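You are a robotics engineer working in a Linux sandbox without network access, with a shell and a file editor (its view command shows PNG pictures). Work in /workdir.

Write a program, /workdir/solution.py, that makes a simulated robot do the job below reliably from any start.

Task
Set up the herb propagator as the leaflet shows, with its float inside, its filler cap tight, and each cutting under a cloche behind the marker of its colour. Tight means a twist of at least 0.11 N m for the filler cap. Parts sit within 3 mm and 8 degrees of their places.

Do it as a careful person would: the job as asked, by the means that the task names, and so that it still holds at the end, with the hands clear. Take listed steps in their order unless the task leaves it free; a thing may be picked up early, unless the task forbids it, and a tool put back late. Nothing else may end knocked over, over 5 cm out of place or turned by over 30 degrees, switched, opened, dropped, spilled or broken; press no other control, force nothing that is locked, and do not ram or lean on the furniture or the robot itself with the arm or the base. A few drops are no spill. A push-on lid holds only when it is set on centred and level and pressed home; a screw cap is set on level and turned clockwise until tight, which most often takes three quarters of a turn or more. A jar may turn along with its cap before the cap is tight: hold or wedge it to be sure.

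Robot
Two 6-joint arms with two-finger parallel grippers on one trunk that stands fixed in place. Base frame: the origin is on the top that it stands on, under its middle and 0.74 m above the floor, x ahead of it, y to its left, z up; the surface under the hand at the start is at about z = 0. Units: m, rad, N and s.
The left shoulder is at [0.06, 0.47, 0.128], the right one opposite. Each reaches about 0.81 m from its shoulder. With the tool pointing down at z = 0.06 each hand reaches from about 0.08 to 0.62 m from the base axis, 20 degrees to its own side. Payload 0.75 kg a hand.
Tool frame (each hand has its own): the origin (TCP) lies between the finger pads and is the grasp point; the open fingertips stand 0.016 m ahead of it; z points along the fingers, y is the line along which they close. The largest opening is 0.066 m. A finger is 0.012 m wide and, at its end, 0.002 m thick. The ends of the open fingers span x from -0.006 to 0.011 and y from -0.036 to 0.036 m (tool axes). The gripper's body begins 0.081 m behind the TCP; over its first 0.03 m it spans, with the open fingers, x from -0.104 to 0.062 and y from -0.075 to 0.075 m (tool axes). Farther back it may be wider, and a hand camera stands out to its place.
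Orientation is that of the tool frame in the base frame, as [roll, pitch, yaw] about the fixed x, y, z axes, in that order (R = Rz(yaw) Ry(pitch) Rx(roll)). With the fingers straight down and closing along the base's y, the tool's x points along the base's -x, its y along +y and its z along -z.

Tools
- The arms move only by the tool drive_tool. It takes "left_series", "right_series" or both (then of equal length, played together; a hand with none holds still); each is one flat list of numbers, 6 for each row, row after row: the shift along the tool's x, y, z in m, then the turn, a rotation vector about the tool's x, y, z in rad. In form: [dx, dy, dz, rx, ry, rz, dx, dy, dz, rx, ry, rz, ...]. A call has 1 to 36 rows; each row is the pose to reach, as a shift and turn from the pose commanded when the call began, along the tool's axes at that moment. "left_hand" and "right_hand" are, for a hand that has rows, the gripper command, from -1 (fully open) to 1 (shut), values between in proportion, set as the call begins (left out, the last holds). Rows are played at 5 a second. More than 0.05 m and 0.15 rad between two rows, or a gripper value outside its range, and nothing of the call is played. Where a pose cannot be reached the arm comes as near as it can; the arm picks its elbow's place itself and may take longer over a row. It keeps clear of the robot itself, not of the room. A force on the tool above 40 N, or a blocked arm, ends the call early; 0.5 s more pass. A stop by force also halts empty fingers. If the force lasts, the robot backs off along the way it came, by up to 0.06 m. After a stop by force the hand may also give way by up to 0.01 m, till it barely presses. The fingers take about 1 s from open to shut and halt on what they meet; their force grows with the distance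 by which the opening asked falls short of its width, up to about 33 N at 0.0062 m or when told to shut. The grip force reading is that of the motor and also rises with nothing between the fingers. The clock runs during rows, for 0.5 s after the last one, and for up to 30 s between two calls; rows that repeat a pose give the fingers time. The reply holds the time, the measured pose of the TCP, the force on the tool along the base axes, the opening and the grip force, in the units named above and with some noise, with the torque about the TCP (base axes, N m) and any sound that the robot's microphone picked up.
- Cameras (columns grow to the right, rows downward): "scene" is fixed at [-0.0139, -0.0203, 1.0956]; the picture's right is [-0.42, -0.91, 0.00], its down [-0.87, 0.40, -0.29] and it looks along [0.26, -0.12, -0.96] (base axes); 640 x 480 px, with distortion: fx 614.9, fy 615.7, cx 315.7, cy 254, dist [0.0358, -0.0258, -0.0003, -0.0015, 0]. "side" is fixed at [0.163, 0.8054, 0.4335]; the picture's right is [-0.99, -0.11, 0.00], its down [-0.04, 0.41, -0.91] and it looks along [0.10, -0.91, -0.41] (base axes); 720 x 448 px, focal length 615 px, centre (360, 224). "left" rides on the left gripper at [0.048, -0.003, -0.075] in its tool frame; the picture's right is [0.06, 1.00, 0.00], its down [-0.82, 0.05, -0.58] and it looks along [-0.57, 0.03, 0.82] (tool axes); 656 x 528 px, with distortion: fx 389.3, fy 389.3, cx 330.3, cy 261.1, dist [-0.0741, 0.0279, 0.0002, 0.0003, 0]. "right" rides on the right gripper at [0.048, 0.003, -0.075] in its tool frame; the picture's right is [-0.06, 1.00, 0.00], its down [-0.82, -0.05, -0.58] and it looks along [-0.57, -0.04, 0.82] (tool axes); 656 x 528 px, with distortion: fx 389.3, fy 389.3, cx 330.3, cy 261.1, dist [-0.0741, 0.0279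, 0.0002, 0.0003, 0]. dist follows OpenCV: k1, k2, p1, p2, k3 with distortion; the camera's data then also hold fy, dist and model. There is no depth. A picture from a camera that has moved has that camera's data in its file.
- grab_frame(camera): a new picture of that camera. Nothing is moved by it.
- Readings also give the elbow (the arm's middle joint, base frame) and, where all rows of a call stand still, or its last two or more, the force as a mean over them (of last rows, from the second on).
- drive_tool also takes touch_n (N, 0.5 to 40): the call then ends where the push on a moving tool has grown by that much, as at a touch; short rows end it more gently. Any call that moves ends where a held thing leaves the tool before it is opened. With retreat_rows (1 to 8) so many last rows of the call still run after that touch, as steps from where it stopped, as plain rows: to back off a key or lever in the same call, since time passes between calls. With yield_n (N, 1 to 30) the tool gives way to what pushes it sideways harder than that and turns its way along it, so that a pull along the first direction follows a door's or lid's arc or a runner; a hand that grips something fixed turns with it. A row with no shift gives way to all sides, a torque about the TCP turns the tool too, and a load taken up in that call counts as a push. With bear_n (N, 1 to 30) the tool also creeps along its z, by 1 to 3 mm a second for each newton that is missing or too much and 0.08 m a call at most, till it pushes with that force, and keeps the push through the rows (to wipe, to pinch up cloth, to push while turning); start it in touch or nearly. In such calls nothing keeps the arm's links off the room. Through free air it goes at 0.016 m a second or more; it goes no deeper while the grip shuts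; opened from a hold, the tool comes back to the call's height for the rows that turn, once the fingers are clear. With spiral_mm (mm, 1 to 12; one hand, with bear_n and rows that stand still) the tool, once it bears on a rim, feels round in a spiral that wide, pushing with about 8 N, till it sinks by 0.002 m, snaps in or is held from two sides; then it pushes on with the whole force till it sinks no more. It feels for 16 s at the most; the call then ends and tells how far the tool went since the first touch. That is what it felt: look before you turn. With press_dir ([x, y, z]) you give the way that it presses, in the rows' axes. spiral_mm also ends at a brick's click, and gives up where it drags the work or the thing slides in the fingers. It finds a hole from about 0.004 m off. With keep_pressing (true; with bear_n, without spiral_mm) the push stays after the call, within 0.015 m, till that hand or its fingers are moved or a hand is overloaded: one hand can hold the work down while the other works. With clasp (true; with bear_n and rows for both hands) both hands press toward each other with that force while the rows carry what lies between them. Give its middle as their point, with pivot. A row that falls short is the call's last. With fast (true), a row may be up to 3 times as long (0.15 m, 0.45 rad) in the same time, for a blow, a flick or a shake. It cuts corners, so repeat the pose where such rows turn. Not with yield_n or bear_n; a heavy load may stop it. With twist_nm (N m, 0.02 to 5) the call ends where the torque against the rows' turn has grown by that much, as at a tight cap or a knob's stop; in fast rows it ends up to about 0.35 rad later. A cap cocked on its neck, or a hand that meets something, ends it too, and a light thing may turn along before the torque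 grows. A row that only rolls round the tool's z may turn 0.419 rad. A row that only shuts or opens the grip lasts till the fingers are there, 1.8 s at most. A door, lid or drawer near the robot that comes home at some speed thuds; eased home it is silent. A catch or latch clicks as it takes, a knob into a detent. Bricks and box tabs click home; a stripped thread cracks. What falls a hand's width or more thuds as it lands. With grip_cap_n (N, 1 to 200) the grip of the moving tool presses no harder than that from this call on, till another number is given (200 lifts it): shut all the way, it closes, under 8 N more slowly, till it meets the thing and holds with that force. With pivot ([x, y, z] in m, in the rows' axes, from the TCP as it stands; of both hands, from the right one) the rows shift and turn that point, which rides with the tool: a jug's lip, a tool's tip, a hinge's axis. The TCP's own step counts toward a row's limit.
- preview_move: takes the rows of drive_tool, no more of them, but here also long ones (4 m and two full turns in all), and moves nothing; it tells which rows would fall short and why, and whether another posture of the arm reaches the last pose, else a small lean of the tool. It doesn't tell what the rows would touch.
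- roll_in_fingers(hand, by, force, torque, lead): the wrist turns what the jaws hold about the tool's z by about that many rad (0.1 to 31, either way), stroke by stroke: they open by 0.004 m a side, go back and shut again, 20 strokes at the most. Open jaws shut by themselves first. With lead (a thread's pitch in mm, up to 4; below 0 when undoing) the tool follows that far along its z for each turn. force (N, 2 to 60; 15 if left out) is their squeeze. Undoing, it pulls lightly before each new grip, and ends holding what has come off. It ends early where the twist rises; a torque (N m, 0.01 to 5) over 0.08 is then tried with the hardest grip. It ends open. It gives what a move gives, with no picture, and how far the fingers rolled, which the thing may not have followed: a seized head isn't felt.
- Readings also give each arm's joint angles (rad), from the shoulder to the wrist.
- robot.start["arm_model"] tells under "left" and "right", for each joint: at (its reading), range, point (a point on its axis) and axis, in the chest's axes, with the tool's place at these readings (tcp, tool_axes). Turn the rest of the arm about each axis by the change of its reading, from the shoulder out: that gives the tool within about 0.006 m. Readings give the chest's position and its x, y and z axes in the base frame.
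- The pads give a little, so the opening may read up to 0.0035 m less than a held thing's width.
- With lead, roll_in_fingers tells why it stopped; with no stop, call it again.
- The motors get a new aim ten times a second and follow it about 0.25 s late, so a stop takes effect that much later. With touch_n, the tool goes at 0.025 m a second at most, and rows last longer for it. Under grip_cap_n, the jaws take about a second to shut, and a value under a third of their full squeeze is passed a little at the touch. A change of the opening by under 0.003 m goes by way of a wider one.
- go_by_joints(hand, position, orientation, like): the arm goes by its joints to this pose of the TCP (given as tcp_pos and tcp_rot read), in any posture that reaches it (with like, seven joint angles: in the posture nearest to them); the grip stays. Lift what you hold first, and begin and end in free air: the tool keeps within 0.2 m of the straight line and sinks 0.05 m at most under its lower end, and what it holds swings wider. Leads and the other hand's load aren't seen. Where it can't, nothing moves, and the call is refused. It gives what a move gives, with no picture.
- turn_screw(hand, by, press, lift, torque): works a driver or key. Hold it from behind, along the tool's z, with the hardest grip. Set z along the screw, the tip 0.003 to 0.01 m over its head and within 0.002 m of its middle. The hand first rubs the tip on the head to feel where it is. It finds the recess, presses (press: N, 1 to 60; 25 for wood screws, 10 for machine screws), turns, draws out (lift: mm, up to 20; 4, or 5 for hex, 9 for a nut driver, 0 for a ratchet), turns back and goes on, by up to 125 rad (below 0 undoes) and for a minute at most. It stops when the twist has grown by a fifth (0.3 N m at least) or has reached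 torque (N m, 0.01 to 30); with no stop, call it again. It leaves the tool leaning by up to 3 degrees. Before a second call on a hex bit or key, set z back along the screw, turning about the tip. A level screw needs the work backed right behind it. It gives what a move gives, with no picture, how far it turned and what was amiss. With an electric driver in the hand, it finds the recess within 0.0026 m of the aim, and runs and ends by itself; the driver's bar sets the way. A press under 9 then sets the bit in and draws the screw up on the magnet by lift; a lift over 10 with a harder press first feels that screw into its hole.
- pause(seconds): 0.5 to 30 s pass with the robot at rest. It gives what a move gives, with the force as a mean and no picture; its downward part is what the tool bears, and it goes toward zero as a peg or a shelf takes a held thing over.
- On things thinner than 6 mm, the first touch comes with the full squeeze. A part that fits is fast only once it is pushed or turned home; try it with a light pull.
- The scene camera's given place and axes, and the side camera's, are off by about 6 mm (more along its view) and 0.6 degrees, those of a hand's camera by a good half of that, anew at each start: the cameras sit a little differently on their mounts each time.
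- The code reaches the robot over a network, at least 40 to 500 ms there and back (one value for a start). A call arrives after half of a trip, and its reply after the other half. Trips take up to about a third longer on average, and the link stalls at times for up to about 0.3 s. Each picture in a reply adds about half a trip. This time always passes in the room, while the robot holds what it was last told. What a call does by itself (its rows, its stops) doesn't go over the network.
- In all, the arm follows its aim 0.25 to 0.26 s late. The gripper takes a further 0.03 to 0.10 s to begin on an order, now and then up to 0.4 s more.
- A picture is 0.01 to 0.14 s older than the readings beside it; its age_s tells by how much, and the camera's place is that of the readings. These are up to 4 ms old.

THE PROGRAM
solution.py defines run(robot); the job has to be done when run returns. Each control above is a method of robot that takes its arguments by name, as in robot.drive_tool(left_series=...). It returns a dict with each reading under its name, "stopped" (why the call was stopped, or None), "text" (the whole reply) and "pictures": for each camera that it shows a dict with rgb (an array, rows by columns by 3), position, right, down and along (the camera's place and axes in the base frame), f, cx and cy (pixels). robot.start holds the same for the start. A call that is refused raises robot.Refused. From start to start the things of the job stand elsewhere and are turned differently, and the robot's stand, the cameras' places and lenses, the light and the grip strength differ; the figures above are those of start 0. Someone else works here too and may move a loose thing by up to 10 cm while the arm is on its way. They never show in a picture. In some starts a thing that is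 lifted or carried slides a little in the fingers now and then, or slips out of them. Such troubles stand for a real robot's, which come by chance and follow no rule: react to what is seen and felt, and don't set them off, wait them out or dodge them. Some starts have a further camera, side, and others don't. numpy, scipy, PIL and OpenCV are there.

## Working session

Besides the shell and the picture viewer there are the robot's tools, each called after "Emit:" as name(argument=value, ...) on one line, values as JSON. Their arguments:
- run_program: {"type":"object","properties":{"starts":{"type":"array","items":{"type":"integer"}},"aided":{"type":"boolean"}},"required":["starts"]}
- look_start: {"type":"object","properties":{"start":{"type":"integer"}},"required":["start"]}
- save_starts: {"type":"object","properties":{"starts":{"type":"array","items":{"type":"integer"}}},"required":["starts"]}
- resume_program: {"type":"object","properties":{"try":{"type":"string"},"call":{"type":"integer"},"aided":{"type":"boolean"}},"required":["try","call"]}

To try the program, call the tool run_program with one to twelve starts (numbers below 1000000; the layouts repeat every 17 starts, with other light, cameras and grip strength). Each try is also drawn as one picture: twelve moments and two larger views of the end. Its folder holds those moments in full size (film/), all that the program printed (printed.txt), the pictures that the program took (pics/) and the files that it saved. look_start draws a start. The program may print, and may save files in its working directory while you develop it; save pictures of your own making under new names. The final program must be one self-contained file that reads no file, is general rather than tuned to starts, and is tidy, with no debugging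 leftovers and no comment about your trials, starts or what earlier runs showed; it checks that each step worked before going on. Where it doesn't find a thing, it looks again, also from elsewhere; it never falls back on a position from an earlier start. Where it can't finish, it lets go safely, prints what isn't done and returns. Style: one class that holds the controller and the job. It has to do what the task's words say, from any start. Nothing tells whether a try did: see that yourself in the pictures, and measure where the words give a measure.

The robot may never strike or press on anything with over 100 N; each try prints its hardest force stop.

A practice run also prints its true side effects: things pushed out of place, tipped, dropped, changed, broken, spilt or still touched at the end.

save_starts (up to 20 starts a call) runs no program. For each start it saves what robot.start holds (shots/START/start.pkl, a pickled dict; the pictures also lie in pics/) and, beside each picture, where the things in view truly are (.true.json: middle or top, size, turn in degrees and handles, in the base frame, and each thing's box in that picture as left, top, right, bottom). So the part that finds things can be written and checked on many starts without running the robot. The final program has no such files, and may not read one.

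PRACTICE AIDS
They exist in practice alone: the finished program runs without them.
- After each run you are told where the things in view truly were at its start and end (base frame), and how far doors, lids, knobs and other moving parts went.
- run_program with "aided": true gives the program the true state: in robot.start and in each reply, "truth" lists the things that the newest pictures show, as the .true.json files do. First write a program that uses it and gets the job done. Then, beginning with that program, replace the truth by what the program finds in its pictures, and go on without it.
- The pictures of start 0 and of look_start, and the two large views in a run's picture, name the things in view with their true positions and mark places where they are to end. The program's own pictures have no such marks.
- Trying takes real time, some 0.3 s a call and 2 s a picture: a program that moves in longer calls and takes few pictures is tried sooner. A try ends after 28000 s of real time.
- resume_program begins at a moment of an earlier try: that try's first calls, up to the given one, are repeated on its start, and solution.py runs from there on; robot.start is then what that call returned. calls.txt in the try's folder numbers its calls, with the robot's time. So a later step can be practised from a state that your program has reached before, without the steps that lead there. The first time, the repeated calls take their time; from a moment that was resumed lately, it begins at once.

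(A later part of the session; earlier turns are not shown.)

```bash
cd /workdir && cat src/b_models.py src/c_vision.py
```

```text
# ---------------------------------------------------------------- the kit, the hand and the room

STATIONS = {"red": -75, "blue": 0, "yellow": 75}
POT_ROW, MARKER_ROW, NECK, WELL = 19, -40, (-37.5, -34), (37.5, -30)
DECK_TOP = 0.068
CAP_LOOSE, CAP_TIGHT, CAP_LEAD = 14.5 * MM, 9.5 * MM, 2.5 * MM / (2 * np.pi)
CAP_TWIST = 0.16


def grip(at, width, bite, top, floor, closing=None, cost=0.0, steepest=130, final=True):
    """A place to pinch a part.

    The fingertips reach `bite` beyond the point `at`. A leaning hand holds higher, up to `top`, to
    keep its tips above `floor`. `closing` is the bearing of the line along which the fingers
    close, or None where the part is round. A grip that isn't `final` serves only to shift the part.
    """
    return Record(at=at, width=width * MM, bite=bite, top=top, floor=floor, closing=closing, cost=cost,
                  steepest=steepest, final=final)


def resting(tilt, height=4, wobble=0.03, rarity=0.0, axis="y", yaws=range(0, 360, 15), steady=False):
    """A way that a part may lie: tipped by so many degrees, its lowest point at a height over the table."""
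    return Record(pose=turn(axis, tilt * DEG), height=height * MM, wobble=wobble, rarity=rarity, yaws=yaws,
                  steady=steady)


def part(kind, solids, paints, rests, grips=(), colour=None, round_=True, halts=(), drop=3, flaw=0.25, crisp=0.45):
    """A part, with its origin under its middle.

    `paints` weighs the colours by which it is found, the first being the main one. `halts` are the
    heights over its seat at which it is centred, just before it enters something, and from `drop`
    over its seat it slides home by itself. `flaw` is how far its edges may seem off, and `crisp`
    the share of them that a good fit finds at the least.
    """
    shape = shape_of(solids)
    for rest in rests:
        centred = rest.pose @ shift(*-shape.middle)
        rest.pose = shift(z=rest.height - carry(centred, shape.skin)[:, 2].min()) @ centred
        if round_ and abs(centred[2, 2]) > 0.999:
            rest.yaws = [0]
    box = block(*np.c_[shape.skin.min(0), shape.skin.max(0)] / MM, "", 50)
    return Record(kind=kind, name=f"{colour} {kind}" if colour else kind, colour=colour, shape=shape, box=box,
                  paints=paints, rests=rests, grips=grips, round=round_, bulky=shape.radius > 0.1,
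                  halts=np.multiply(halts, MM), drop=drop * MM, flaw=flaw * MM, crisp=crisp)


def make_trough():
    """The glazed walls mirror the table, so only the rim's own contour and the well count as edges."""
    def walls(inset, zs, paint, pitch):
        x0, x1, y0, y1 = 113 + inset, 118 - inset, 54 + inset, 59 - inset
        spans = [((-x0, x0), (y0, y1)), ((-x0, x0), (-y1, -y0)), ((x0, x1), (-y0, y0)), ((-x1, -x0), (-y0, y0))]
        return [block(xs, ys, zs, paint, pitch) for xs, ys in spans]

    solids = [*walls(0.3, (59, 61), "rim", 5), *walls(0.35, (2, 59), "soft", 8),
              block((-115, 115), (-56, 56), (3, 5), "green", 99),
              lathe([(18.2, 27.3), (16.5, 27.3)], "soft", 9, WELL),
              lathe([(16.5, 27.3), (15.2, 27.3)], "rim", 2, WELL)]
    return part("trough", solids, {"green": 1}, [resting(0, 2, 0.001)], round_=False, flaw=0.5, crisp=0.55)


def make_deck():
    bores = [(x, POT_ROW, 21) for x in STATIONS.values()] + [(*WELL, 5.9)]
    solids = [block((-118, 118), (-59, 59), (-0.01, 0), "white", 6, bores),
              lathe([(11, 0), (11, 20), (7.9, 20)], "white", 3, NECK),
              lathe([(7.9, 20), (0, 20)], "plain", 9, NECK)]
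    solids += [block((x - 9.6, x + 9.6), (MARKER_ROW - 5.6, MARKER_ROW + 5.6), (0, 15.8), colour)
               for colour, x in STATIONS.items()]
    grips = [grip((0, MARKER_ROW, 10), 11.2, 7, 13, 2, 90),
             grip((0, MARKER_ROW, 10), 19.2, 7, 13, 2, 0, cost=0.6),
             grip((*NECK, 12), 22, 9, 16, 2, 42, cost=0.9)]
    return part("deck", solids, {"white": 0.6, "red": 0.2, "yellow": 0.2}, [resting(0, 24, 0.08)], grips,
                round_=False, halts=[29], flaw=0.15, crisp=0.7)


def make_float():
    solids = [lathe([(3.95, 18), (3.95, 79), (0, 79)], "orange", 2),
              lathe([(0, 18), (13.9, 18)], "bright"), lathe([(0, 0), (13.9, 0), (13.9, 17.9)], "")]
    return part("float", solids, {"orange": 1}, [resting(0, 6, steady=True), resting(97, 4, 0.1, 0.15, steady=True)],
                [grip((0, 0, 72), 8, 8, 75, 60), grip((0, 0, 64), 8, 2.5, 66, 58, cost=1)], halts=[28], drop=10)


def make_cap():
    solids = [lathe([(0, 0.5), (15.05, 0.5), (15.05, 13.2), (0, 13.2)], "black", 2.5)]
    return part("cap", solids, {"black": 1}, [resting(0, 6, steady=True), resting(90, rarity=0.15)],
                [grip((0, 0, 9), 30, 6, 12, 2.5)], halts=[13])


def make_pot():
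    solids = [lathe([(0, 0.3), (16, 0.3), (20.5, 36.3), (24.5, 36.3), (24.5, 47.6), (0, 47.6)], "black")]
    grips = [grip((0, 0, 43.5), 49, 6, 45.5, 37), grip((0, 0, 42), 49, 9, 45.5, 35, cost=0.1)]
    rests = [resting(0, steady=True), resting(77, 4, 0.04, steady=True), resting(180, rarity=0.1)]
    return part("pot", solids, {"black": 1}, rests, grips, halts=[41], drop=14)


def make_cutting(colour):
    """Its second shape, `potted`, is what shows of it over its pot's rim."""
    collar, top = (lathe([(0, z), (19.4, z), (19.4, 35.6), (0, 35.6)], colour) for z in (14.4, 24.8))
    stem = lathe([(0, 0), (1.8, 0), (1.8, 14.4)], "leaf")
    leaves = lathe([(4, 35.6), (5, 46), (14, 55), (13, 66), (0, 74)], "leaf")
    grips = [grip((0, 0, 31.5), 39, 5, 33.5, 25.5), grip((0, 0, 20), 39, 4, 20, 10, final=False)]
    rests = [resting(0, 10, 0.05), resting(100, 2, 0.12, steady=True), resting(38, 4, 0.1, 0.15)]
    cutting = part("cutting", [collar, stem, leaves], {colour: 0.75, "leaf": 0.25}, rests, grips, colour,
                   halts=[30, 14], drop=6)
    cutting.potted = shape_of([top, leaves])
    return cutting


def make_cloche():
    solids = [lathe([(28.8, 0), (28.8, 58.5), (26.6, 66), (16, 72.5), (0, 72.5)], "glass", 4),
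              lathe([(7.85, 72.5), (7.85, 85.3), (0, 85.3)], "white")]
    grips = [grip((0, 0, 81), 16, 6, 84, 74.5, steepest=60)]
    rests = [resting(0, 6, 0.02, steady=True), resting(90, 4, 0.06, 0.1)]
    return part("cloche", solids, {"glass": 0.85, "white": 0.15}, rests, grips, halts=[67, 2.5])


def make_marker(colour):
    solids = [block((-18.85, 18.85), (-1.6, 1.6), (28.3, 51.3), colour, 2),
              block((-6.1, 6.1), (-1.6, 1.6), (1, 28.3), colour, 3),
              block((-6.1, 6.1), (-1.6, 1.6), (0, 1), colour, 0.9)]
    grips = [grip((0, 0, 44), 4, 9, 46, 28, 90), grip((0, 0, 43), 38, 8, 46, 28, 0, cost=0.3),
             grip((0, 0, 41), 38, 0.5, 41, 28, 0, cost=1.5)]
    return part("marker", solids, {colour: 1}, [resting(0, 8), resting(90, 4, 0.08, 0.1, "x")], grips, colour,
                round_=False, halts=[21], drop=8)


def make_leaflet():
    sheet = [(x + back, y, z) for back in (0, 3) for y in (-210, 210) for x, z in ((0, 2), (148, 258))]
    return part("leaflet", [wedge(sheet, "paper", 12)], {"paper": 1.2}, [resting(0, 2, 0.01, yaws=(-15, 0, 15))],
                round_=False, flaw=4, crisp=0.6)


def make_kit():
    kit = [make_leaflet(), make_trough(), make_deck(), make_float()]
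    kit += [make(colour) for make in (make_cutting, make_marker) for colour in STATIONS]
    return kit + [make() for make in (make_pot, make_cloche) for _ in STATIONS] + [make_cap()]


def finger_solids(half_opening, sign, paint="black"):
    tip = [(-16, 3.9, -25), (-1.7, 0, 15.3), (-20, 20, -25), (-1.7, 2.7, 15.3),
           (19, 3.9, -25), (8, 0, 15.3), (16.3, 20, -25), (8, 2.7, 15.3)]
    root = [(-28, 4, -75), (-24, 3.9, -25), (-28, 28, -75), (-24, 24, -25),
            (30, 4, -75), (26, 3.9, -25), (30, 28, -75), (26, 26, -25)]
    return [wedge([(x, sign * (y + half_opening / MM), z) for x, y, z in corners], colour, pitch)
            for corners, colour, pitch in ((tip, paint, 2), (root, "blind", 12))]


FINGER = finger_solids(0, 1)
HAND_BODY = [block((-36, 32), (-78, 78), (-98, -73), "blind", 15),
             block((30, 64), (-14, 14), (-93, -71), "blind", 15),
             block((-108, -30), (-27, 27), (-138, -98), "blind", 15),
             block((-38, 34), (-40, 40), (-230, -98), "blind", 15)]
HAND = shape_of(HAND_BODY)
HAND_CORNERS = np.vstack([solid.hull for solid in HAND_BODY])
LINK = shape_of([block((-35, 35), (-40, 40), (-300, 20), "blind", 20)])
ROBOT_FEET = [shape_of([lathe([(110, 0), (110, 22), (65, 22), (65, 165), (0, 165)], "blind", 12, (60, y)),
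                        block((-125, 0), (y - 55, y + 55), (0, 70), "blind", 20)]) for y in (470, -470)]
MAST = shape_of([lathe([(52, 0), (52, 30), (35, 80), (0, 80)], "blind", 10),
                 wedge([(x + back, y, z) for x in (-25, 25) for y in (-25, 25)
                        for back, z in ((0, 60), (-150, 500))], "blind", 15)])
SILL = shape_of([block((660, 700), (-800, 800), (60, 130), "paper", 25),
                 block((720, 730), (-800, 800), (0, 500), "paper", 100)])
FIXTURES = ROBOT_FEET + [MAST, SILL]
BOARDS = [
    Record(ground=block((-135, 135), (-50, 230), (0, 8), "", 25),
           packed=[("marker", x, 0) for x in (-75, 0, 75)] + [("cutting", x, 90) for x in (-80, 0, 80)],
           holders=shape_of([lathe([(15, 8), (15, 24), (0, 24)], "", 4, (x, 90)) for x in (-80, 0, 80)]
                            + [block((x - 10, x + 10), (-6, 6), (8, 24), "blind", 4) for x in (-75, 0, 75)])),
    Record(ground=block((-135, 135), (-215, 65), (0, 8), "", 25),
           packed=[("deck", 0, 0), ("float", -85, -175), ("cap", -85, -115),
                   ("cloche", 80, -185), ("cloche", -11, -146), ("cloche", 76, -97)],
           holders=shape_of([lathe([(18.5, 8), (18.5, 16), (15.5, 16)], "", 4, (-85, -175))]
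                            + [block((x - 5, x + 5), (-49, 49), (8, 24), "", 4) for x in (-40, 40)]))]


# ---------------------------------------------------------------- pictures

def bleached(colour, glare):
    """Adds to the map of a colour the patches of glare that border on it."""
    patches = cv2.connectedComponents(np.uint8(glare > 0))[1]
    border = np.bincount(patches.ravel(), cv2.dilate(np.uint8(colour > 0.8), None).ravel())
    return np.maximum(colour, 0.7 * glare * (border > 0.01 * np.bincount(patches.ravel()))[patches])


def likeness(rgb, paint):
    """How much each pixel looks like a paint rather than like the wooden table."""
    r, g, b = np.moveaxis(rgb, -1, 0)
    top = np.maximum(np.maximum(r, g), b) + 8
    glare = ramp(g / max(g.max(), 220), 0.9, 0.96)
    if paint == "glare":
        return glare
    if paint == "white":
        low = np.minimum(np.minimum(r, g), b)
        return low / 255 * ramp(low / top, 0.35, 0.8)
    if paint in ("glass", "paper"):
        return ramp((r - b) / top, 0.55, 0.05) * ramp(top, 35, 80) * ramp((g - r) / top, 0.22, 0.1)
    if paint == "black":
        return ramp(np.log(top), 5.4, 3.9) * ramp((r - b) / top, 0.55, 0.12) * ramp((g - r) / top, 0.25, 0.08)
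    if paint == "red":
        return ramp((r - g) / top, 0.28, 0.55) * ramp((g - b) / top, 0.28, 0.14)
    if paint == "blue":
        return ramp((b - r) / top, 0.1, 0.4) * ramp((b - g) / top, 0.0, 0.12)
    if paint == "yellow":
        return bleached(ramp((2 * g - b - r) / top, 0.1, 0.35) * ramp((g - r) / top, 0.08, 0.01), glare)
    if paint == "orange":
        return ramp((r - b) / top, 0.45, 0.75) * ramp((g - b) / top, 0.1, 0.2) * ramp((r - g) / top, 0.1, 0.4)
    if paint == "green":
        return ramp((g - r) / top, -0.06, 0.14) * ramp((b - g) / top, 0.12, 0.02)
    if paint == "leaf":
        return ramp((g - r) / top, -0.06, 0.06) * ramp((g - b) / top, 0.05, 0.2) * (1 - glare)
    if paint == "warm":
        return np.clip(5 * (r - g) / top, -0.7, 0.7) + (b / 255) ** 3
    if paint == "bright":
        return np.log(top) / 1.5
    if paint == "rim":
        return likeness(rgb, "green") + np.log(top) / 1.5
    return np.zeros_like(r)


def view_of(picture):
    axes = Rotation.from_matrix(np.c_[picture["right"], picture["down"], picture["along"]])
    return Record(rgb=cv2.GaussianBlur(np.asarray(picture["rgb"], np.float32), (0, 0), 0.7), maps={},
                  size=np.array(np.shape(picture["rgb"])[1::-1]), f=picture["f"],
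                  focal=np.array([picture["f"], picture.get("fy", picture["f"])]),
                  centre=np.array([picture["cx"], picture["cy"]]) - 0.5,
                  lens=picture.get("dist", np.zeros(5)),
                  pose=from_twist(np.r_[picture["position"], axes.as_rotvec()]))


def paint_map(view, paint):
    if paint not in view.maps:
        view.maps[paint] = likeness(view.rgb, paint).astype(np.float32)
    return view.maps[paint]


def spots_of(points):
    return points[..., :2] / np.maximum(points[..., 2:], 1e-3)


def pixels(view, spots):
    x, y = spots[..., 0], spots[..., 1]
    k1, k2, p1, p2, k3 = view.lens
    square = np.minimum(x * x + y * y, 2.0)
    gain = 1 + square * (k1 + square * (k2 + square * k3))
    skew = np.clip(2 * (p1 * y + p2 * x), -0.1, 0.1)
    bent = np.stack([x * (gain + skew) + p2 * square, y * (gain + skew) + p1 * square], -1)
    return bent * view.focal + view.centre


def sample(image, at):
    return cv2.remap(image, at.astype(np.float32), None, cv2.INTER_LINEAR, borderMode=cv2.BORDER_REPLICATE)


def in_frame(view, at, margin=3):
    return ((at > margin) & (at < view.size - 1 - margin)).all(-1)


def uncovered(view, bodies, paints):
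    """A picture that is 0 where the bodies' solids of these paints show, and 1 elsewhere."""
    mask = np.ones(view.size[::-1], np.uint8)
    for shape, pose in bodies:
        for solid in (solid for solid in shape.solids if solid.paint in paints):
            points = carry(pose, solid.skin)
            points = points[points[:, 2] > 0.01]
            if len(points) > 3:
                cv2.fillConvexPoly(mask, cv2.convexHull(pixels(view, spots_of(points)).astype(np.int32)), 0)
    mask[[0, -1]] = mask[:, [0, -1]] = 0
    return cv2.erode(mask, np.ones((5, 5), np.uint8)).astype(np.float32)


def visible_edges(view, shape, pose, others):
    """The points of a shape's contour at which the picture should change from one paint to another."""
    points, tangents = joined([contour(solid, invert(pose)[:3, 3]) for solid in shape.solids])
    seen, tangents = carry(pose, points), tangents @ pose[:3, :3].T
    spots = spots_of(seen)
    along = tangents[:, :2] - spots * tangents[:, 2:]
    normals = unit(along[:, ::-1] * [1, -1])

    def sides(bodies, chosen):
        nudge = normals[chosen] * 0.2 / view.f
        found = cast(bodies, np.r_[spots[chosen] - nudge, spots[chosen] + nudge])
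        return [column.reshape(2, -1) for column in found]

    def shows(chosen, depth, paint):
        return ((paint[0] != paint[1]) & ~np.isin(paint, ("blind", "leaf", "soft")).any(0)
                & (depth.min(0) > seen[chosen, 2] - 4 * MM))

    chosen = np.flatnonzero((seen[:, 2] > 0.02) & (norm(along, axis=1) > 0.25))
    depth, paint = sides([(shape, pose)], chosen)
    keep = shows(chosen, depth, paint)
    whole = max(keep.sum(), 1)
    keep &= in_frame(view, pixels(view, spots[chosen]))
    chosen, depth, paint = chosen[keep], depth[:, keep], paint[:, keep]
    other_depth, other_paint = sides(others, chosen)
    other_paint[(other_paint == "blind") & (other_depth > seen[chosen, 2] + 0.02)] = ""
    other_paint[other_paint == "rim"] = "green"
    other_depth += 2 * MM
    depth, paint = np.minimum(depth, other_depth), np.where(other_depth < depth, other_paint, paint)
    paint[(paint == "white") & (paint[::-1] == "glass")] = "warm"
    keep = shows(chosen, depth, paint)
    chosen = chosen[keep]
    return Record(points=points[chosen], spots=spots[chosen], normals=normals[chosen], paints=paint[:, keep],
                  exposed=len(chosen) / whole)


def sidedness(view, edges, at):
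    """For each edge, how much more the pixels in its row of `at` look like its first side than its second."""
    signs = {paint: (edges.paints[0] == paint) * 1.0 - (edges.paints[1] == paint) for paint in np.unique(edges.paints)}
    return sum(sign[:, None] * sample(paint_map(view, paint), at) for paint, sign in signs.items())


def slide_edges(view, edges, pose, reach):
    """Shifts a pose by up to `reach` pixels so as to set most edges on a fitting change of colour."""
    seen = carry(pose, edges.points)
    steps = np.linspace(-reach, reach, min(2 * int(reach) + 1, 35))
    shifts = np.array(list(itertools.product(steps, steps)))
    votes = 0
    for across in np.array([1.2, 1.5 + reach / 12]) / view.f:
        first, second = [sidedness(view, edges, pixels(view, spots_of(seen) + edges.normals * side)[:, None] + shifts)
                         for side in (-across, across)]
        votes = votes + np.clip(first - second, -0.1, 0.3).mean(0)
    votes *= 1 - 0.15 * (shifts ** 2).sum(1) / reach ** 2
    return votes.max(), shift(*shifts[votes.argmax()] * seen[:, 2].mean() / view.f) @ pose


def find_edges(view, edges, reach):
    """How many pixels along its normal each edge shows in the picture, and whether it does."""
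    steps = np.arange(-reach - 3.0, reach + 4)
    at = pixels(view, edges.spots[:, None] + edges.normals[:, None] * steps[:, None] / view.f)
    fitting = sidedness(view, edges, at)
    contrast = (fitting[:, :-6] + fitting[:, 1:-5] - fitting[:, 5:-1] - fitting[:, 6:]) / 2
    colours = sample(view.rgb, at)
    slope = norm(colours[:, 3:-1] - colours[:, 1:-3], axis=2)
    before, here, after, steps = slope[:, :-2], slope[:, 1:-1], slope[:, 2:], steps[3:-3]
    score = np.minimum(contrast, 0.6) * np.sqrt(np.minimum(here, 60))
    faintest = np.where((edges.paints == "yellow").any(0), 10, 4)[:, None]
    score *= (here >= before) & (here > after) & (here > faintest) & (contrast > 0.06)
    score *= np.exp(-0.5 * (steps / (0.7 * reach + 0.5)) ** 2)
    best = np.arange(len(score)), score.argmax(1)
    bend = np.minimum(before[best] - 2 * here[best] + after[best], -1e-6)
    return steps[best[1]] + 0.5 * (before[best] - after[best]) / bend, score[best] > 0


def veiled(view, shape, edges):
    """Which edges of a shape are hidden in the picture by the glare on its glass or by its own leaves."""
    at = pixels(view, edges.spots[:, None] + edges.normals[:, None] * np.c_[[-1.5, 1.5]] / view.f)
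    paints = {solid.paint for solid in shape.solids}
    if "glass" in paints:
        return sample(paint_map(view, "glare"), at).min(1) > 0.9
    return sample(paint_map(view, "leaf" if "leaf" in paints else ""), at).max(1) > 0.5


def snap_outline(view, shape, pose, expected, prior, others, reach):
    """Moves a shape from a pose before the camera until its edges lie on the picture's nearby ones."""
    for span in [span for span in (16, 10, 6, 4) if span <= reach] + [3, 3]:
        edges = visible_edges(view, shape, pose, others)
        if len(edges.points) < 12:
            return None
        (offset, found), hidden = find_edges(view, edges, span), veiled(view, shape, edges)
        found &= ~hidden
        target = (edges.spots * edges.normals).sum(1) + offset / view.f
        for scale in np.array([2, 2, 1, 1]) * max(span / 5, 0.7):
            seen = carry(pose, edges.points)
            level = (spots_of(seen) * edges.normals).sum(1)
            miss = (target - level) * view.f
            pull = (np.c_[edges.normals, -level] / seen[:, 2:] * view.f) @ pose[:3, :3]
            slopes = np.c_[pull, np.cross(edges.points, pull)]
            weight = found / (1 + (miss / scale) ** 2) ** 2 / (2 * scale) ** 2
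            information = slopes.T @ (slopes * weight[:, None])
            push = slopes.T @ (weight * miss) - prior @ between(expected, pose)
            pose = pose @ from_twist(np.linalg.solve(information + prior, push))
    change = between(expected, pose)
    matched = found & (np.abs(miss) < max(1.2, 0.5 * MM * view.f / seen[:, 2].mean()))
    return Record(pose=pose, information=information, evidence=(information + prior) @ change, edges=edges,
                  surprise=change @ prior @ change, matched=matched, share=matched.mean() / (1 - 0.7 * hidden.mean()))


def fit_outline(view, shape, expected, spread, others, guess=None):
    """Fits a shape that is expected at a pose with a covariance; None if too little of it is in sight."""
    reaches = [4]
    if guess is None:
        middle = carry(expected, shape.middle)
        lever, scale = adjoint(invert(shift(*middle)) @ expected), view.f / max(middle[2], 0.06)
        variances = np.diag(lever @ spread @ lever.T)
        slack, swing = scale * np.sqrt([9 * variances[:2].max(), 4 * variances[3:].max() * shape.radius ** 2])
        guess, edges = expected, visible_edges(view, shape, expected, others)
        if len(edges.points) < 12:
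            return None
        if slack > 3:
            spin = 2 * np.sqrt(spread[5, 5])
            count = min(int(spin * shape.radius * scale / 3), 7)
            poses = [expected @ shift(*shape.middle) @ turn("z", spin * i / max(count, 1)) @ shift(*-shape.middle)
                     for i in range(-count, count + 1)]
            guess = max((slide_edges(view, edges, pose, min(slack, 70)) for pose in poses), key=first_of)[1]
        if swing > 2:
            reaches.append(4 + swing)
    fits = [snap_outline(view, shape, guess, expected, np.linalg.inv(spread), others, reach) for reach in reaches]
    return max(filter(None, fits), key=lambda fit: fit.share - 0.005 * fit.surprise, default=None)


def fit_noise(view, fit, flaw):
    """The covariance that blur, glare and flaws of the model leave in a fitted pose."""
    middle = fit.edges.points.mean(0)
    sight = middle - invert(fit.pose)[:3, 3]
    size = 2 * norm(fit.edges.points - middle, axis=1).mean()
    flaw = (0.3 * norm(sight) / view.f + flaw) / fit.share ** 2
    noise = np.diag(np.repeat([flaw, flaw / size + 0.001], 3) ** 2)
    noise[:3, :3] += np.outer(sight, sight) * (flaw / size) ** 2
    lever = adjoint(shift(*middle))
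    return lever @ noise @ lever.T


def match_silhouettes(view, thing, poses, free, slack):
    """Slides the thing's silhouette over the picture by up to `slack`, for poses that share a line of sight.

    Returns, for each pose, how well the silhouette fits at best and the spot where its middle then is.
    """
    middle = carry(poses[0], thing.shape.middle)
    half = 30 if thing.kind in ("deck", "marker", "float") else 16
    pitch = 1.15 * thing.shape.radius * norm(middle) / middle[2] ** 2 / half
    play = int(slack / middle[2] / pitch) + 1
    steps = np.arange(-half - play, half + play + 1) * pitch
    grid = np.stack(np.meshgrid(steps, steps), -1) + spots_of(middle)
    at = pixels(view, grid)
    clear = np.float32(sample(free, at) > 0.5)

    def slide(image, stencil):
        return cv2.matchTemplate(image * clear, stencil, cv2.TM_CCORR)

    patches = {paint: cv2.GaussianBlur(sample(paint_map(view, paint), at), (0, 0), 0.8) for paint in thing.paints}
    results = []
    for pose in poses:
        drawn = cast([(thing.shape, pose)], grid[play:-play, play:-play].reshape(-1, 2))[1].reshape(2 * half + 1, -1)
        window = cv2.dilate(np.float32(drawn != ""), np.ones((13, 13)))
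        area, score = slide(clear, window) + 1e-3, 0
        for paint, weight in thing.paints.items():
            stencil = cv2.GaussianBlur(np.float32((drawn == paint) | (drawn == "soft")), (0, 0), 0.8)
            shown, mean = np.maximum(slide(clear, stencil), 0), slide(patches[paint], window) / area
            spread = np.maximum(slide(clear, stencil ** 2) - shown ** 2 / area, 0.5)
            scatter = np.maximum(slide(patches[paint] ** 2, window) - area * mean ** 2, 0.1)
            common = slide(patches[paint], stencil) - shown * mean
            score = score + (weight * common / np.sqrt(spread * scatter) * ramp(common / spread, 0, 0.25)
                             * ramp(shown / (stencil.sum() + 1e-3), 0.1, 0.8) ** 0.5)
        row, column = np.unravel_index(score.argmax(), score.shape)
        results.append((score[row, column], grid[row + half, column + half]))
    return results


def likely_spots(view, camera, thing, free):
    """The spots of the picture at which the thing's main paint gathers over the table."""
    pitch, height = 4 * MM, carry(thing.rests[0].pose, thing.shape.middle)[2]
    xs, ys = np.meshgrid(np.arange(-0.06, 0.72, pitch), np.arange(-0.72, 0.72, pitch), indexing="ij")
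    seen = carry(invert(camera), np.stack([xs, ys, np.full(xs.shape, height)], -1))
    spots = spots_of(seen)
    at = pixels(view, spots)
    clear = sample(free, at) * (seen[..., 2] > 0.05).astype(np.float32)
    paint = sample(paint_map(view, next(iter(thing.paints))), at) * clear
    size = (0.15 if thing.kind in ("marker", "float") else 0.3) * thing.shape.radius / pitch
    window = (2 * int(4 * size) + 1,) * 2
    ground = cv2.blur(paint, window) / np.maximum(cv2.blur(clear, window), 1e-3)
    heat = cv2.GaussianBlur(paint - ground * clear, (0, 0), size)
    found, least = [], max(0.05, 0.3 * heat.max())
    while len(found) < 6 and heat.max() > least:
        peak = np.unravel_index(heat.argmax(), heat.shape)
        found.append(spots[peak])
        heat[np.hypot(xs - xs[peak], ys - ys[peak]) < thing.shape.radius] = 0
    return found


def on_level(camera, spot, height):
    """Where the line of sight through a spot reaches a height."""
    ray = camera[:3, :3] @ np.r_[spot, 1]
    return camera[:3, 3] + ray * (height - camera[2, 3]) / min(ray[2], -0.05)


def looseness(thing, pose, shifts, turns):
    """The covariance of a thing's pose that may shift along the room's axes and turn about its middle."""
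    lever = adjoint(invert(pose) @ shift(*carry(pose, thing.shape.middle)))
    if thing.round:
        lever[5] = 0
    spreads = np.r_[np.broadcast_to(shifts, 3), np.broadcast_to(turns, 3)]
    return lever @ np.diag(spreads ** 2) @ lever.T + 1e-10 * np.eye(6)


def recognise(view, camera, thing, others, spots=None, floor=0.0):
    """Searches the picture for a thing in any of the ways that it may lie on a floor; gives the best find or None."""
    hiding = {"blind", "paper", *thing.paints}
    if thing.kind in ("pot", "cap", "cloche"):
        hiding = hiding - {"white"} if floor else hiding | {"green", "white"}
    if thing.colour == "yellow" and not floor:
        hiding |= {"white", "glass"}
    camera, free = shift(z=-floor) @ camera, uncovered(view, others, hiding)
    guesses = []
    for spot, rest in itertools.product(spots or likely_spots(view, camera, thing, free), thing.rests):
        height = carry(rest.pose, thing.shape.middle)[2]
        poses = [turn("z", yaw * DEG) @ rest.pose for yaw in rest.yaws]
        place = invert(camera) @ shift(*on_level(camera, spot, height)[:2])
        matches = match_silhouettes(view, thing, [place @ pose for pose in poses], free, 0.6 * thing.shape.radius)
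        guesses += [Record(score=score - rest.rarity, pose=shift(*on_level(camera, best, height)[:2]) @ pose, rest=rest)
                    for (score, best), pose in sorted(zip(matches, poses), key=lambda match: -match[0][0])[:3]]
    finds, crisp = [], 0.6 if floor else min(thing.crisp, view.crisp)
    for guess in sorted(guesses, key=lambda guess: -guess.score)[:5]:
        if guess.score > 0.45:
            doubt = looseness(thing, guess.pose, [0.05 * thing.shape.radius] * 2 + [6 * MM],
                              np.hypot([guess.rest.wobble] * 2 + [0.1], 0.02))
            fit = fit_outline(view, thing.shape, invert(camera) @ guess.pose, doubt, others)
            if fit and fit.share > crisp and fit.edges.exposed > 0.3 and fit.surprise < 60:
                guess.score += 0.5 * fit.share - 0.005 * fit.surprise
                guess.pose, guess.fitted = shift(z=floor) @ guess.pose, fit.pose
                finds.append(guess)
    return max(finds, key=lambda find: find.score, default=None)
```

```bash
cd /workdir && cat src/d_reach.py src/e_filter.py src/f_motion.py
```

```text
# ---------------------------------------------------------------- reach and clearance

ORDER = ("float", "deck", "cap", "pot", "cutting", "cloche", "marker")
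FINGER_PLAY = 0.010
LOOK_BACK = 0.060
HOVER = 0.013
WELL_VOTES = 40
FIRM_TOUCH = 9
ATTEMPTS = 20
SQUEEZE = {"deck": 40}
SEARCH_SPOTS = [(0.3, -0.3), (0.15, -0.15), (0.48, -0.25), (0.45, -0.48), (0.24, -0.5), (0.36, -0.05),
                (0.18, 0.1), (0.25, 0.32), (0.42, 0.25), (0.4, 0.48)]
SIGHT_LINE = np.array([-np.sin(17 * DEG), 0, np.cos(17 * DEG)])


@functools.cache
def fingers(tenths_of_mm):
    return shape_of([solid for sign in (1, -1) for solid in finger_solids(tenths_of_mm * MM / 20, sign)])


def distance_to(solids, points):
    """The least distance from convex solids to the points, as far as it is under 5 cm."""
    least = 0.05
    for solid in solids:
        near = points[((points > solid.hull.min(0) - least) & (points < solid.hull.max(0) + least)).all(1)]
        least = (near @ solid.planes[:, :3].T + solid.planes[:, 3]).max(1).min(initial=least)
    return least


def kinship(tool, other):
    """How alike two grasps are, from 0 to 1."""
    return (ramp(norm(tool[:3, 3] - other[:3, 3]), 0.03, 0.01) * ramp(abs(tool[:3, 1] @ other[:3, 1]), 0.7, 1)
            * ramp(tool[:3, 2] @ other[:3, 2], 0.7, 1))


def hold_pose(grip_, lean):
    """The pose of a tool that pinches along the x axis, seen from the part's foot under the grip."""
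    height = np.clip(grip_.floor + grip_.bite * np.cos(lean) + 8 * abs(np.sin(lean)), grip_.at[2], grip_.top)
    return (shift(z=height * MM) @ turn("z", -np.pi / 2) @ turn("y", np.pi + lean)
            @ shift(-MM, 0, (grip_.bite - FINGERTIP) * MM))


def holds_of(thing, pose):
    """The ways to pinch a thing at a pose from above.

    The hold that it is in already is one of them, and is judged with some grace. A marker
    that the hand's camera sees edge-on is hard to measure, so such holds cost more.
    """
    spins = np.arange(0, 360, 15) * DEG + np.arctan2(pose[2, 1], pose[2, 0])
    ways = []
    for number, grip_ in enumerate(thing.grips):
        bearings = spins if thing.round else np.array([grip_.closing, grip_.closing + 180]) * DEG
        ways += [(number, lean, shift(*np.multiply(grip_.at[:2], MM)), hold_pose(grip_, lean * DEG), bearings)
                 for lean in range(-grip_.steepest, grip_.steepest + 1, 10)]
    if thing.hold:
        tool = invert(thing.pose)
        bearings = spins - np.arctan2(tool[1, 1], tool[0, 1]) if thing.round else [0]
        ways.append((thing.hold.key[0], "held", np.eye(4), tool, bearings))
    for number, lean, foot, tool, bearings in ways:
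        grace = lean == "held"
        for index, bearing in enumerate(bearings):
            turned = foot @ turn("z", bearing) @ tool
            _, slope, rise, _ = pose[2] @ turned
            if abs(slope) < (0.75 if thing.round else 0.3) and rise < (-0.4 if grace else -0.49):
                sight = unit(carry(turned, HAND_CAMERA) - thing.shape.middle)
                edge_on = ramp(abs(sight[1]), 0.4, 0.1) if thing.kind == "marker" else 0
                yield Record(key=(number, lean, 0 if thing.round else index), grip=thing.grips[number],
                             cost=thing.grips[number].cost + edge_on, bearing=bearing, pose=turned, grace=grace)


class Gardener:
    """The controller and the job. A step that fails raises RuntimeError and is tried anew."""

    def __init__(self, robot):
        self.robot = robot
        self.nodes, self.covariance = [], np.zeros((0, 0))
        self.arms = [self.add_arm("left", 1), self.add_arm("right", -1)]
        self.scene = self.add_node(Record(name="scene"), view_of(robot.start["pictures"]["scene"]).pose, None,
                                   [0.006, 0.006, 0.012, 0.01, 0.01, 0.01])
        self.things = [self.add_node(thing, np.eye(4), None, np.zeros(6)) for thing in make_kit()]
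        for thing in self.things:
            thing.found = thing.confirmed = thing.carried = thing.installed = False
            thing.placings, thing.hold = 0, None
        self.trough, self.deck, self.cap = (self.all_of(kind)[0] for kind in ("trough", "deck", "cap"))
        self.fixtures = [(shape, np.eye(4)) for shape in FIXTURES]
        self.boards, self.tray = np.zeros((0, 3)), np.eye(4)
        self.vantages, self.failed_stances, self.cap_turned = [], [], 0.0
        self.prepared = self.cap_tight = self.checked = False

    def all_of(self, kind):
        return [thing for thing in self.things if thing.kind == kind]

    # ------------------------------------------------------------ the filter

    def add_node(self, node, pose, holder, spreads):
        """Enters something whose pose, relative to its holder, the filter is to keep."""
        node.pose, node.holder, node.slopes = pose, holder, np.eye(6)
        node.slot = slice(6 * len(self.nodes), 6 * len(self.nodes) + 6)
        self.nodes.append(node)
        self.covariance = block_diag(self.covariance, np.diag(np.square(spreads)))
        return node

    def add_arm(self, name, side):
        base = self.add_node(Record(), np.eye(4), None, [0.002] * 3 + [0.004] * 3)
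        arm = Record(name=name, side=side, offsets=np.zeros(6), load=None, gauged=False, engaged=False)
        self.add_node(arm, None, base, JOINT_DOUBT)
        self.read_arm(arm, self.robot.start)
        mount = invert(arm.pose) @ view_of(self.robot.start["pictures"][name]).pose
        arm.camera = self.add_node(Record(name=name), mount, arm, [0.0035] * 3 + [0.006] * 3)
        arm.home = inverse(side, shift(0.3, 0.55 * side, 0.25) @ turn("y", np.pi))
        return arm

    def read_arm(self, arm, reply):
        tool = shift(*reply[f"{arm.name}_tcp_pos"])
        tool[:3, :3] = Rotation.from_euler("xyz", reply[f"{arm.name}_tcp_rot"]).as_matrix()
        arm.opening, arm.force = reply[f"{arm.name}_width"], np.array(reply[f"{arm.name}_force"])
        self.set_joints(arm, inverse(arm.side, tool))

    @staticmethod
    def set_joints(arm, joints):
        arm.joints, true = joints, joints + arm.offsets
        arm.pose = forward(arm.side, true)
        arm.slopes = np.transpose([between(arm.pose, forward(arm.side, true + 1e-5 * e)) for e in np.eye(6)]) / 1e-5

    def locate(self, node):
        """A node's pose in the room, and how it changes with the filter's state."""
        if node is None:
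            return np.eye(4), np.zeros((6, len(self.covariance)))
        pose, slopes = self.locate(node.holder)
        slopes = adjoint(invert(node.pose)) @ slopes
        slopes[:, node.slot] += node.slopes
        return pose @ node.pose, slopes

    def where(self, node):
        return np.eye(4) if node is None else self.where(node.holder) @ node.pose

    def middle(self, thing):
        return carry(self.where(thing), thing.shape.middle)

    def relative(self, origin, node):
        (first, first_slopes), (second, second_slopes) = self.locate(origin), self.locate(node)
        pose = invert(first) @ second
        return pose, second_slopes - adjoint(invert(pose)) @ first_slopes

    def learn(self, slopes, information, evidence, noise):
        """The Kalman update for a measurement in information form that has further noise on top."""
        discount = np.linalg.inv(np.eye(6) + information @ (noise + slopes @ self.covariance @ slopes.T))
        gain = self.covariance @ slopes.T @ discount
        change = gain @ evidence
        self.covariance -= gain @ information @ slopes @ self.covariance
        self.covariance = (self.covariance + self.covariance.T) / 2
        for node in self.nodes:
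            if hasattr(node, "offsets"):
                node.offsets = node.offsets + change[node.slot]
                self.set_joints(node, node.joints)
            else:
                node.pose = node.pose @ from_twist(change[node.slot])

    def loosen(self, thing, shifts, turns):
        self.covariance[thing.slot, thing.slot] += looseness(thing, self.where(thing), shifts, turns)

    def hand_over(self, thing, holder):
        """From now on the thing moves with this holder."""
        passage = np.eye(len(self.covariance))
        thing.pose, passage[thing.slot] = self.relative(holder, thing)
        thing.holder = holder
        self.covariance = passage @ self.covariance @ passage.T

    def assume(self, thing, holder, pose, shifts, turns):
        thing.holder, thing.pose = holder, pose
        self.covariance[thing.slot] = self.covariance[:, thing.slot] = 0
        self.loosen(thing, shifts, turns)

    # ------------------------------------------------------------ seeing

    def bodies(self, origin=None, without=()):
        """The shapes of all that is known to be in the room, with their poses as seen from a node."""
        found = [(thing.shape, self.where(thing)) for thing in self.things
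                 if thing.found and not any(thing is other for other in without)] + self.fixtures
        for arm in self.arms:
            if not any(arm is other for other in without):
                elbow, wrist, tool = arm.holder.pose @ arm_frames(arm.side, arm.joints + arm.offsets)
                found += [(LINK, elbow), (LINK, wrist), (HAND, tool), (fingers(round(arm.opening * 1e4)), tool)]
        inward = invert(self.where(origin))
        return [(shape, inward @ pose) for shape, pose in found]

    def take_picture(self, camera, subject):
        view = view_of(self.robot.grab_frame(camera=camera.name)["pictures"][camera.name])
        view.camera, view.subject, view.crisp, view.seen = camera, subject, 1 if camera.holder else 0.45, []
        view.glimpse = 0.4 if camera.holder and not camera.holder.gauged else 0.12
        view.shows = lambda thing: any(thing is other for other in view.seen)
        return view

    def look(self, camera, subject=None):
        """Takes a picture, measures the things in it and searches it for the missing ones."""
        view = self.take_picture(camera, subject)
        if camera.holder:
            self.covariance[camera.holder.slot, camera.holder.slot] += np.diag(JOINT_DRIFT ** 2)
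            self.gauge_fingers(view, camera.holder)
        for thing in self.things:
            near = subject and norm((self.middle(thing) - self.middle(subject))[:2]) < 0.02
            wanted = near or not thing.installed or not thing.holder
            if thing.found and wanted and (thing.confirmed or thing.bulky):
                self.track(view, thing)
        for thing in self.things:
            if thing.found and not thing.confirmed and not thing.bulky and camera.holder:
                self.confirm(view, thing)
        for thing in self.things:
            if not thing.found:
                self.adopt(view, thing, self.search(view, thing))
        return view

    def gauge_fingers(self, view, arm):
        """Learns from the open fingers where the camera sits on the hand, while that is still unknown."""
        expected, slopes = self.relative(arm.camera, arm)
        spread = slopes @ self.covariance @ slopes.T
        if spread[1, 1] > MM ** 2:
            fit = fit_outline(view, fingers(round(arm.opening * 1e4)), expected, spread, [])
            if fit and fit.share > 0.8:
                self.learn(slopes, fit.information, fit.evidence, fit_noise(view, fit, 0.3 * MM))

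    def measure(self, view, thing, extra=0.0, guess=None):
        """Fits a thing's outline where the filter, with this much extra covariance, allows it to be."""
        expected, slopes = self.relative(view.camera, thing)
        spread = slopes @ self.covariance @ slopes.T + extra + 1e-10 * np.eye(6)
        middle = carry(expected, thing.shape.middle)
        if angle_between(middle, Z) > np.arctan(0.5 * norm(view.size) / view.f) + thing.shape.radius / norm(middle):
            return None
        shape = thing.potted if thing.kind == "cutting" and thing.holder and self.misfit(thing) < 1 else thing.shape
        fit = fit_outline(view, shape, expected, spread, self.bodies(view.camera, [thing]), guess)
        if fit is None or fit.edges.exposed < view.glimpse:
            return None
        fit.slopes, fit.good = slopes, fit.share > min(thing.crisp, view.crisp) and fit.surprise < 25
        fit.plain = fit.edges.exposed > 0.55 and middle[2] < 0.5
        return fit

    def track(self, view, thing, guess=None):
        """Updates a known thing from the picture; doubts it if it should show plainly and doesn't."""
        if not thing.installed and not thing.bulky:
            self.loosen(thing, 0.3 * MM, 0.003)
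        first = fit = self.measure(view, thing, guess=guess)
        if fit and thing is self.trough and thing.well_votes < WELL_VOTES:
            first = fit = self.find_well(view, fit)
        convincing = 0 if thing is not view.subject else 0.9 if thing.kind == "marker" else 0.65
        if fit and fit.edges.exposed > 0.3 and (not fit.good or fit.share < convincing):
            fit = self.hunt(view, thing, fit)
        if fit and fit.good:
            self.learn(fit.slopes, fit.information, fit.evidence, fit_noise(view, fit, thing.flaw))
            view.seen.append(thing)
            thing.confirmed |= fit.plain and thing.bulky or fit.share > 0.7 and thing.holder is not None
        elif first and first.plain and thing.holder is None:
            thing.confirmed, thing.found = False, thing.confirmed or not thing.bulky

    def hunt(self, view, thing, fit):
        """Tries whether a thing that fits badly has been nudged, tipped, or swung between the fingers."""
        nudge = np.full(3, 4 * MM), np.array([1, 1, not thing.round]) * min(0.15, 0.006 / thing.shape.radius)
        if thing.bulky and (thing.installed or thing is self.trough):
            nudge = np.array([8 * MM, 8 * MM, 0]), 0.1 * Z
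        extra, given = looseness(thing, self.where(thing), *nudge), thing.pose
        most, guesses = 2 + thing.round if thing is view.subject else 0, []
        for steps in itertools.product(*[range(-most, most + 1) if free else [0] for free in nudge[1]]):
            if np.abs(steps).sum() <= most:
                tipped = from_twist(np.r_[thing.shape.middle, 2 * nudge[1] * steps]) @ shift(*-thing.shape.middle)
                guesses.append((given @ tipped, 0.06 * (any(steps) + np.abs(steps).sum())))
        if thing.hold and fit.share < 0.6:
            swings = np.arange(-96, 97, 12) * DEG
            guesses += [(PADS @ turn("y", swing) @ invert(PADS) @ given, 0.2) for swing in swings if swing]
        trials = [(fit.share + 0.1 if fit.good else 0, fit, given)]
        for thing.pose, doubt in guesses:
            rival = self.measure(view, thing, extra)
            if rival and rival.good and (not doubt or rival.share > 0.7 and rival.edges.exposed > 0.3):
                doubt += 0.3 * max(fit.edges.exposed - rival.edges.exposed, 0) + 0.005 * rival.surprise
                trials.append((rival.share - doubt, rival, thing.pose))
        _, best, thing.pose = max(trials, key=first_of)
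        if best is not fit:
            self.loosen(thing, *nudge)
        return best

    def find_well(self, view, fit):
        """Turns the trough's model half round if the pictures show the well at its other end."""
        trough, turned = self.trough, fit.pose @ turn("z", np.pi)
        rival = snap_outline(view, trough.shape, turned, turned, 1e6 * np.eye(6), self.bodies(view.camera, [trough]), 3)
        for sign, one in ((1, fit), (-1, rival or fit)):
            trough.well_votes += sign * np.sum(one.matched[one.edges.points[:, 2] < 0.03] - 0.35)
        if trough.well_votes >= 0:
            return fit
        trough.well_votes *= -1
        self.assume(trough, None, trough.pose @ turn("z", np.pi), [0.02, 0.02, 0.0003], [0.001, 0.001, 0.1])
        return self.measure(view, trough, guess=turned)

    def search(self, view, thing, spots=None):
        """Searches the picture for a thing on the table or, if it has been carried, on the propagator."""
        eye, others = self.where(view.camera), self.bodies(view.camera, [thing])
        finds = [recognise(view, eye, thing, others, spots)]
        if thing.carried:
            floor = DECK_TOP - (thing.rests[0].height if thing.bulky else 4 * MM)
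            find = recognise(view, eye, thing, others, spots, floor)
            if find and (np.abs(between(self.where(self.trough), find.pose)[:2]) < self.trough.box.hull[-1, :2]).all():
                finds.append(find)
        return max(filter(None, finds), key=lambda find: find.score, default=None)

    def confirm(self, view, thing):
        """Searches afresh where a doubtful thing is thought to be; two finds that agree confirm it."""
        if thing.holder:
            self.track(view, thing)
        expected, others = self.relative(view.camera, thing)[0], self.bodies(view.camera, [thing])
        middle = carry(expected, thing.shape.middle)
        if (thing.confirmed or not 0.05 < middle[2] < 0.5
                or visible_edges(view, thing.shape, expected, others).exposed < 0.55):
            return
        find = self.search(view, thing, [spots_of(middle)])
        if find:
            sight = carry(find.fitted, thing.shape.middle)
            alike = abs(find.fitted[:3, 0] @ expected[:3, 0]) > 0.95 or thing.round
            if alike and norm(np.cross(middle, unit(sight))) < 0.02 and find.fitted[:3, 2] @ expected[:3, 2] > 0.95:
                self.track(view, thing)
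                thing.confirmed = view.shows(thing)
        if not thing.confirmed:
            self.adopt(view, thing, find)

    def adopt(self, view, thing, find):
        thing.found, thing.confirmed, thing.well_votes = find is not None, False, 0
        if find:
            wobble = find.rest.wobble
            self.assume(thing, None, find.pose, [0.03, 0.03, min(0.005, 0.3 * wobble)], [wobble, wobble, 0.2])
            self.track(view, thing, find.fitted)

    # ------------------------------------------------------------ moving

    def call(self, control, **arguments):
        reply = getattr(self.robot, control)(**arguments)
        for arm in self.arms:
            self.read_arm(arm, reply)
        return reply

    @staticmethod
    def joints_for(arm, tool):
        return inverse(arm.side, invert(arm.holder.pose) @ tool) - arm.offsets

    def command_anew(self, arm, joints):
        """Sends the arm to an absolute pose, from which later rows can be counted."""
        tool = forward(arm.side, joints)
        self.call("go_by_joints", hand=arm.name, position=tool[:3, 3].tolist(),
                  orientation=Rotation.from_matrix(tool[:3, :3]).as_euler("xyz").tolist(),
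                  like=np.insert(joints, 2, 0).tolist())
        arm.command = joints

    def relax(self):
        """Commands both arms to where they are, which ends any strain and makes their commands known."""
        for arm in self.arms:
            with contextlib.suppress(self.robot.Refused):
                self.command_anew(arm, arm.joints - joint_loads(arm.joints)[0])

    def play(self, arm, commands, opening=None, **options):
        """Plays a path through joint commands; if it is cut short, tells why."""
        rows = []
        for first, last in zip([arm.command, *commands], commands):
            tools = [forward(arm.side, joints) for joints in np.linspace(first, last, 9)]
            pace = max(max(norm(step[:3]) / 0.04, norm(step[3:]) / 0.13) for step in map(between, tools, tools[1:]))
            rows += list(np.linspace(first, last, int(8 * pace) + 2)[1:])
        if opening is not None:
            options[f"{arm.name}_hand"] = float(np.clip(1 - 2 * opening / FULL_OPENING, -1, 1))
        for start in range(0, len(rows), 36):
            origin, batch = forward(arm.side, arm.command), rows[start:start + 36]
            series = np.ravel([between(origin, forward(arm.side, row)) for row in batch]).tolist()
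            reply = self.call("drive_tool", **{f"{arm.name}_series": series}, **options)
            arm.command = batch[-1]
            if reply["stopped"] or "out of reach" in reply["text"]:
                arm.command = arm.joints
                self.relax()
                return reply["stopped"] or "out of reach"
        return None

    def drive(self, arm, commands, opening=None, **options):
        if reason := self.play(arm, commands, opening, **options):
            raise RuntimeError(f"the {arm.name} arm's move was cut short ({reason.split(';')[0]})")
        if self.has_dropped(arm):
            raise RuntimeError(f"the {arm.load.name} slipped out of the fingers")

    @staticmethod
    def has_dropped(arm):
        return arm.load is not None and arm.opening < 0.6 * arm.grasp

    def ensure_reach(self, arm, *tools):
        origin = forward(arm.side, arm.command)
        rows = [between(origin, forward(arm.side, self.joints_for(arm, tool))) for tool in tools]
        if "fall short" in self.robot.preview_move(**{f"{arm.name}_series": np.ravel(rows).tolist()})["text"]:
            raise RuntimeError(f"the {arm.name} arm would fall short")

    def set_fingers(self, arm, opening, **options):
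        self.drive(arm, [arm.command], opening, **options)

    def step(self, arm, tool):
        """A short straight move that leads each joint by its sag and its friction."""
        wanted = self.joints_for(arm, tool)
        if joint_room(wanted) < -0.03:
            raise RuntimeError(f"the {arm.name} arm is at the end of its reach")
        sag, friction = joint_loads(wanted)
        change, strain = wanted - arm.joints, arm.command + joint_loads(arm.joints)[0] - arm.joints
        lead = np.sign(change) * np.clip(np.sign(change) * strain, 0.8 * friction, 1.5 * friction + 0.003)
        command = np.where(np.abs(change) > 0.0005, wanted + lead - sag, arm.command)
        start = self.where(arm)
        way = between(start, tool)
        between_ends = np.linspace(0, 1, int(norm(way[:3]) / 0.015) + 2)[1:]
        self.drive(arm, [self.joints_for(arm, start @ from_twist(way * part_)) + command - wanted
                         for part_ in between_ends])

    def settle(self, arm, tool, tolerance=0.6 * MM):
        """Corrects the hand's pose. Its height, in which the joints stick most, matters least."""
        point = arm.load.pose[:3, 3] if arm.load else FINGERTIP * MM * Z
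        for _ in range(5):
            miss = (carry(self.where(arm), point) - carry(tool, point)) * (1, 1, 0.25)
            skew = norm(between(self.where(arm), tool)[3:])
            if np.hypot(norm(miss), 0.05 * skew) < tolerance or arm.force[2] > FIRM_TOUCH:
                return
            self.step(arm, tool)

    def obstacles(self, arm, without=()):
        return np.vstack([carry(pose, shape.skin) for shape, pose in self.bodies(None, [arm, arm.load, *without])])

    @staticmethod
    def clearance(arm, joints, opening, obstacles, load=None):
        """How near the hand, the forearm and a load come to the table or the obstacles."""
        _, wrist, tool = arm.holder.pose @ arm_frames(arm.side, joints + arm.offsets)
        near = obstacles[(np.abs(obstacles - wrist[:3, 3]) < (0.4 if load else 0.3)).all(1)]
        points = carry(invert(tool), near)
        close = points[(np.abs(points - (-0.02, 0, -0.1)) < (0.12, 0.11, 0.16)).all(1)]
        folded = np.c_[close[:, 0], np.abs(close[:, 1]) - opening / 2, close[:, 2]]
        gaps = [distance_to(FINGER, folded), distance_to(HAND_BODY, close) - 3 * MM,
                distance_to(LINK.solids, carry(invert(wrist), near)) - 8 * MM,
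                carry(tool, HAND_CORNERS)[:, 2].min() - 11 * MM, body_room(forward(arm.side, joints)) / 2 + 0.01]
        if load:
            gaps.append(distance_to([load.box], carry(invert(load.pose), points)))
        return min(gaps)

    def travel(self, arm, end, opening=None):
        """Swings the arm to a posture, over all that is in the way."""
        start, obstacles = arm.joints, self.obstacles(arm)
        widest = max(arm.opening, opening or 0)
        ends = [(forward(arm.side, joints)[:3, 3], self.clearance(arm, joints, widest, obstacles, arm.load))
                for joints in (start, end)]

        def margin(joints):
            at = forward(arm.side, joints)[:3, 3]
            needed = min(0.025, *[gap - 2 * MM + 0.25 * norm(at - point) for point, gap in ends])
            return self.clearance(arm, joints, widest, obstacles, arm.load) - needed

        routes = []
        for rise in (0, 0.1, 0.2, 0.35, 0.55):
            lift = rise * np.array([0, -1, 0, 0, 0, 0])
            route = [start, start + lift, end + lift, end] if rise else [start, end]
            worst = min(margin(joints) for first, last in zip(route, route[1:])
                        for joints in np.linspace(first, last, int(np.abs(last - first) @ JOINT_LEVERS / 0.025) + 2))
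            routes.append((worst, route))
            if worst >= 0:
                break
        worst, route = max(routes, key=first_of)
        if worst < -0.015:
            raise RuntimeError(f"the {arm.name} arm finds no clear way")
        sag, friction = joint_loads(end)
        heading = np.where(end != route[-2], end - route[-2], end - start)
        command = end - sag + np.clip(3 * heading, -0.8 * friction, 0.8 * friction)
        self.drive(arm, [joints - joint_loads(joints)[0] for joints in route[1:-1]] + [command] * 2, opening)

    def park(self, *arms):
        for arm in arms:
            if np.abs(arm.joints - arm.home)[:3].max() > 0.1:
                self.travel(arm, arm.home)

    def other(self, arm):
        return self.arms[arm is self.arms[0]]

    def inspect(self, point, distance, arms, thing=None, slant=20 * DEG):
        """Looks at a point with a hand camera, from a side that hasn't been tried lately."""
        choices = []
        for arm, yaw, lean in itertools.product(arms, np.arange(0, 360, 20) * DEG, np.arange(-60, 46, 15) * DEG):
            tool = turn("z", yaw) @ turn("y", np.pi + lean)
            sight = tool[:3, :3] @ SIGHT_LINE
            eye = point - distance * sight
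            tool[:3, 3] = eye - tool[:3, :3] @ arm.camera.pose[:3, 3]
            joints = self.joints_for(arm, tool)
            if joint_room(joints) > 0.1:
                stale = sum(np.exp(-(norm(tool[:3, 3] - old[:3, 3]) / distance) ** 2 * 4
                                   - norm(between(tool, old)[3:]) ** 2) for old in self.vantages[-4:])
                effort = 0.25 * np.abs(joints - arm.joints).max() + 0.3 * abs(lean)
                choices.append([2 * stale + effort + 1.5 * abs(angle_between(sight, -Z) - slant), arm, tool, joints])
        obstacles, best = {arm.name: self.obstacles(arm) for arm in arms}, [np.inf]
        for cost, arm, tool, joints in sorted(choices, key=first_of):
            if cost < best[0] and self.clearance(arm, joints, FULL_OPENING, obstacles[arm.name], arm.load) > 0.025:
                cost += 3 * self.hidden_share(thing, tool @ arm.camera.pose, arm) if thing else 0
                best = min(best, [cost, arm, tool, joints], key=first_of)
        if best[0] == np.inf:
            return Record(shows=lambda _: False)
        _, arm, tool, joints = best
        self.vantages.append(tool)
        self.travel(arm, joints, None if arm.load else FULL_OPENING)
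        return self.look(arm.camera, thing)

    def hidden_share(self, thing, camera, arm):
        points = carry(invert(camera) @ self.where(thing), thing.shape.skin[::len(thing.shape.skin) // 60])
        depth = cast([(shape, invert(camera) @ pose) for shape, pose in self.bodies(None, [thing, arm])],
                     spots_of(points))[0]
        return np.mean(depth < points[:, 2] - 2 * MM)
```

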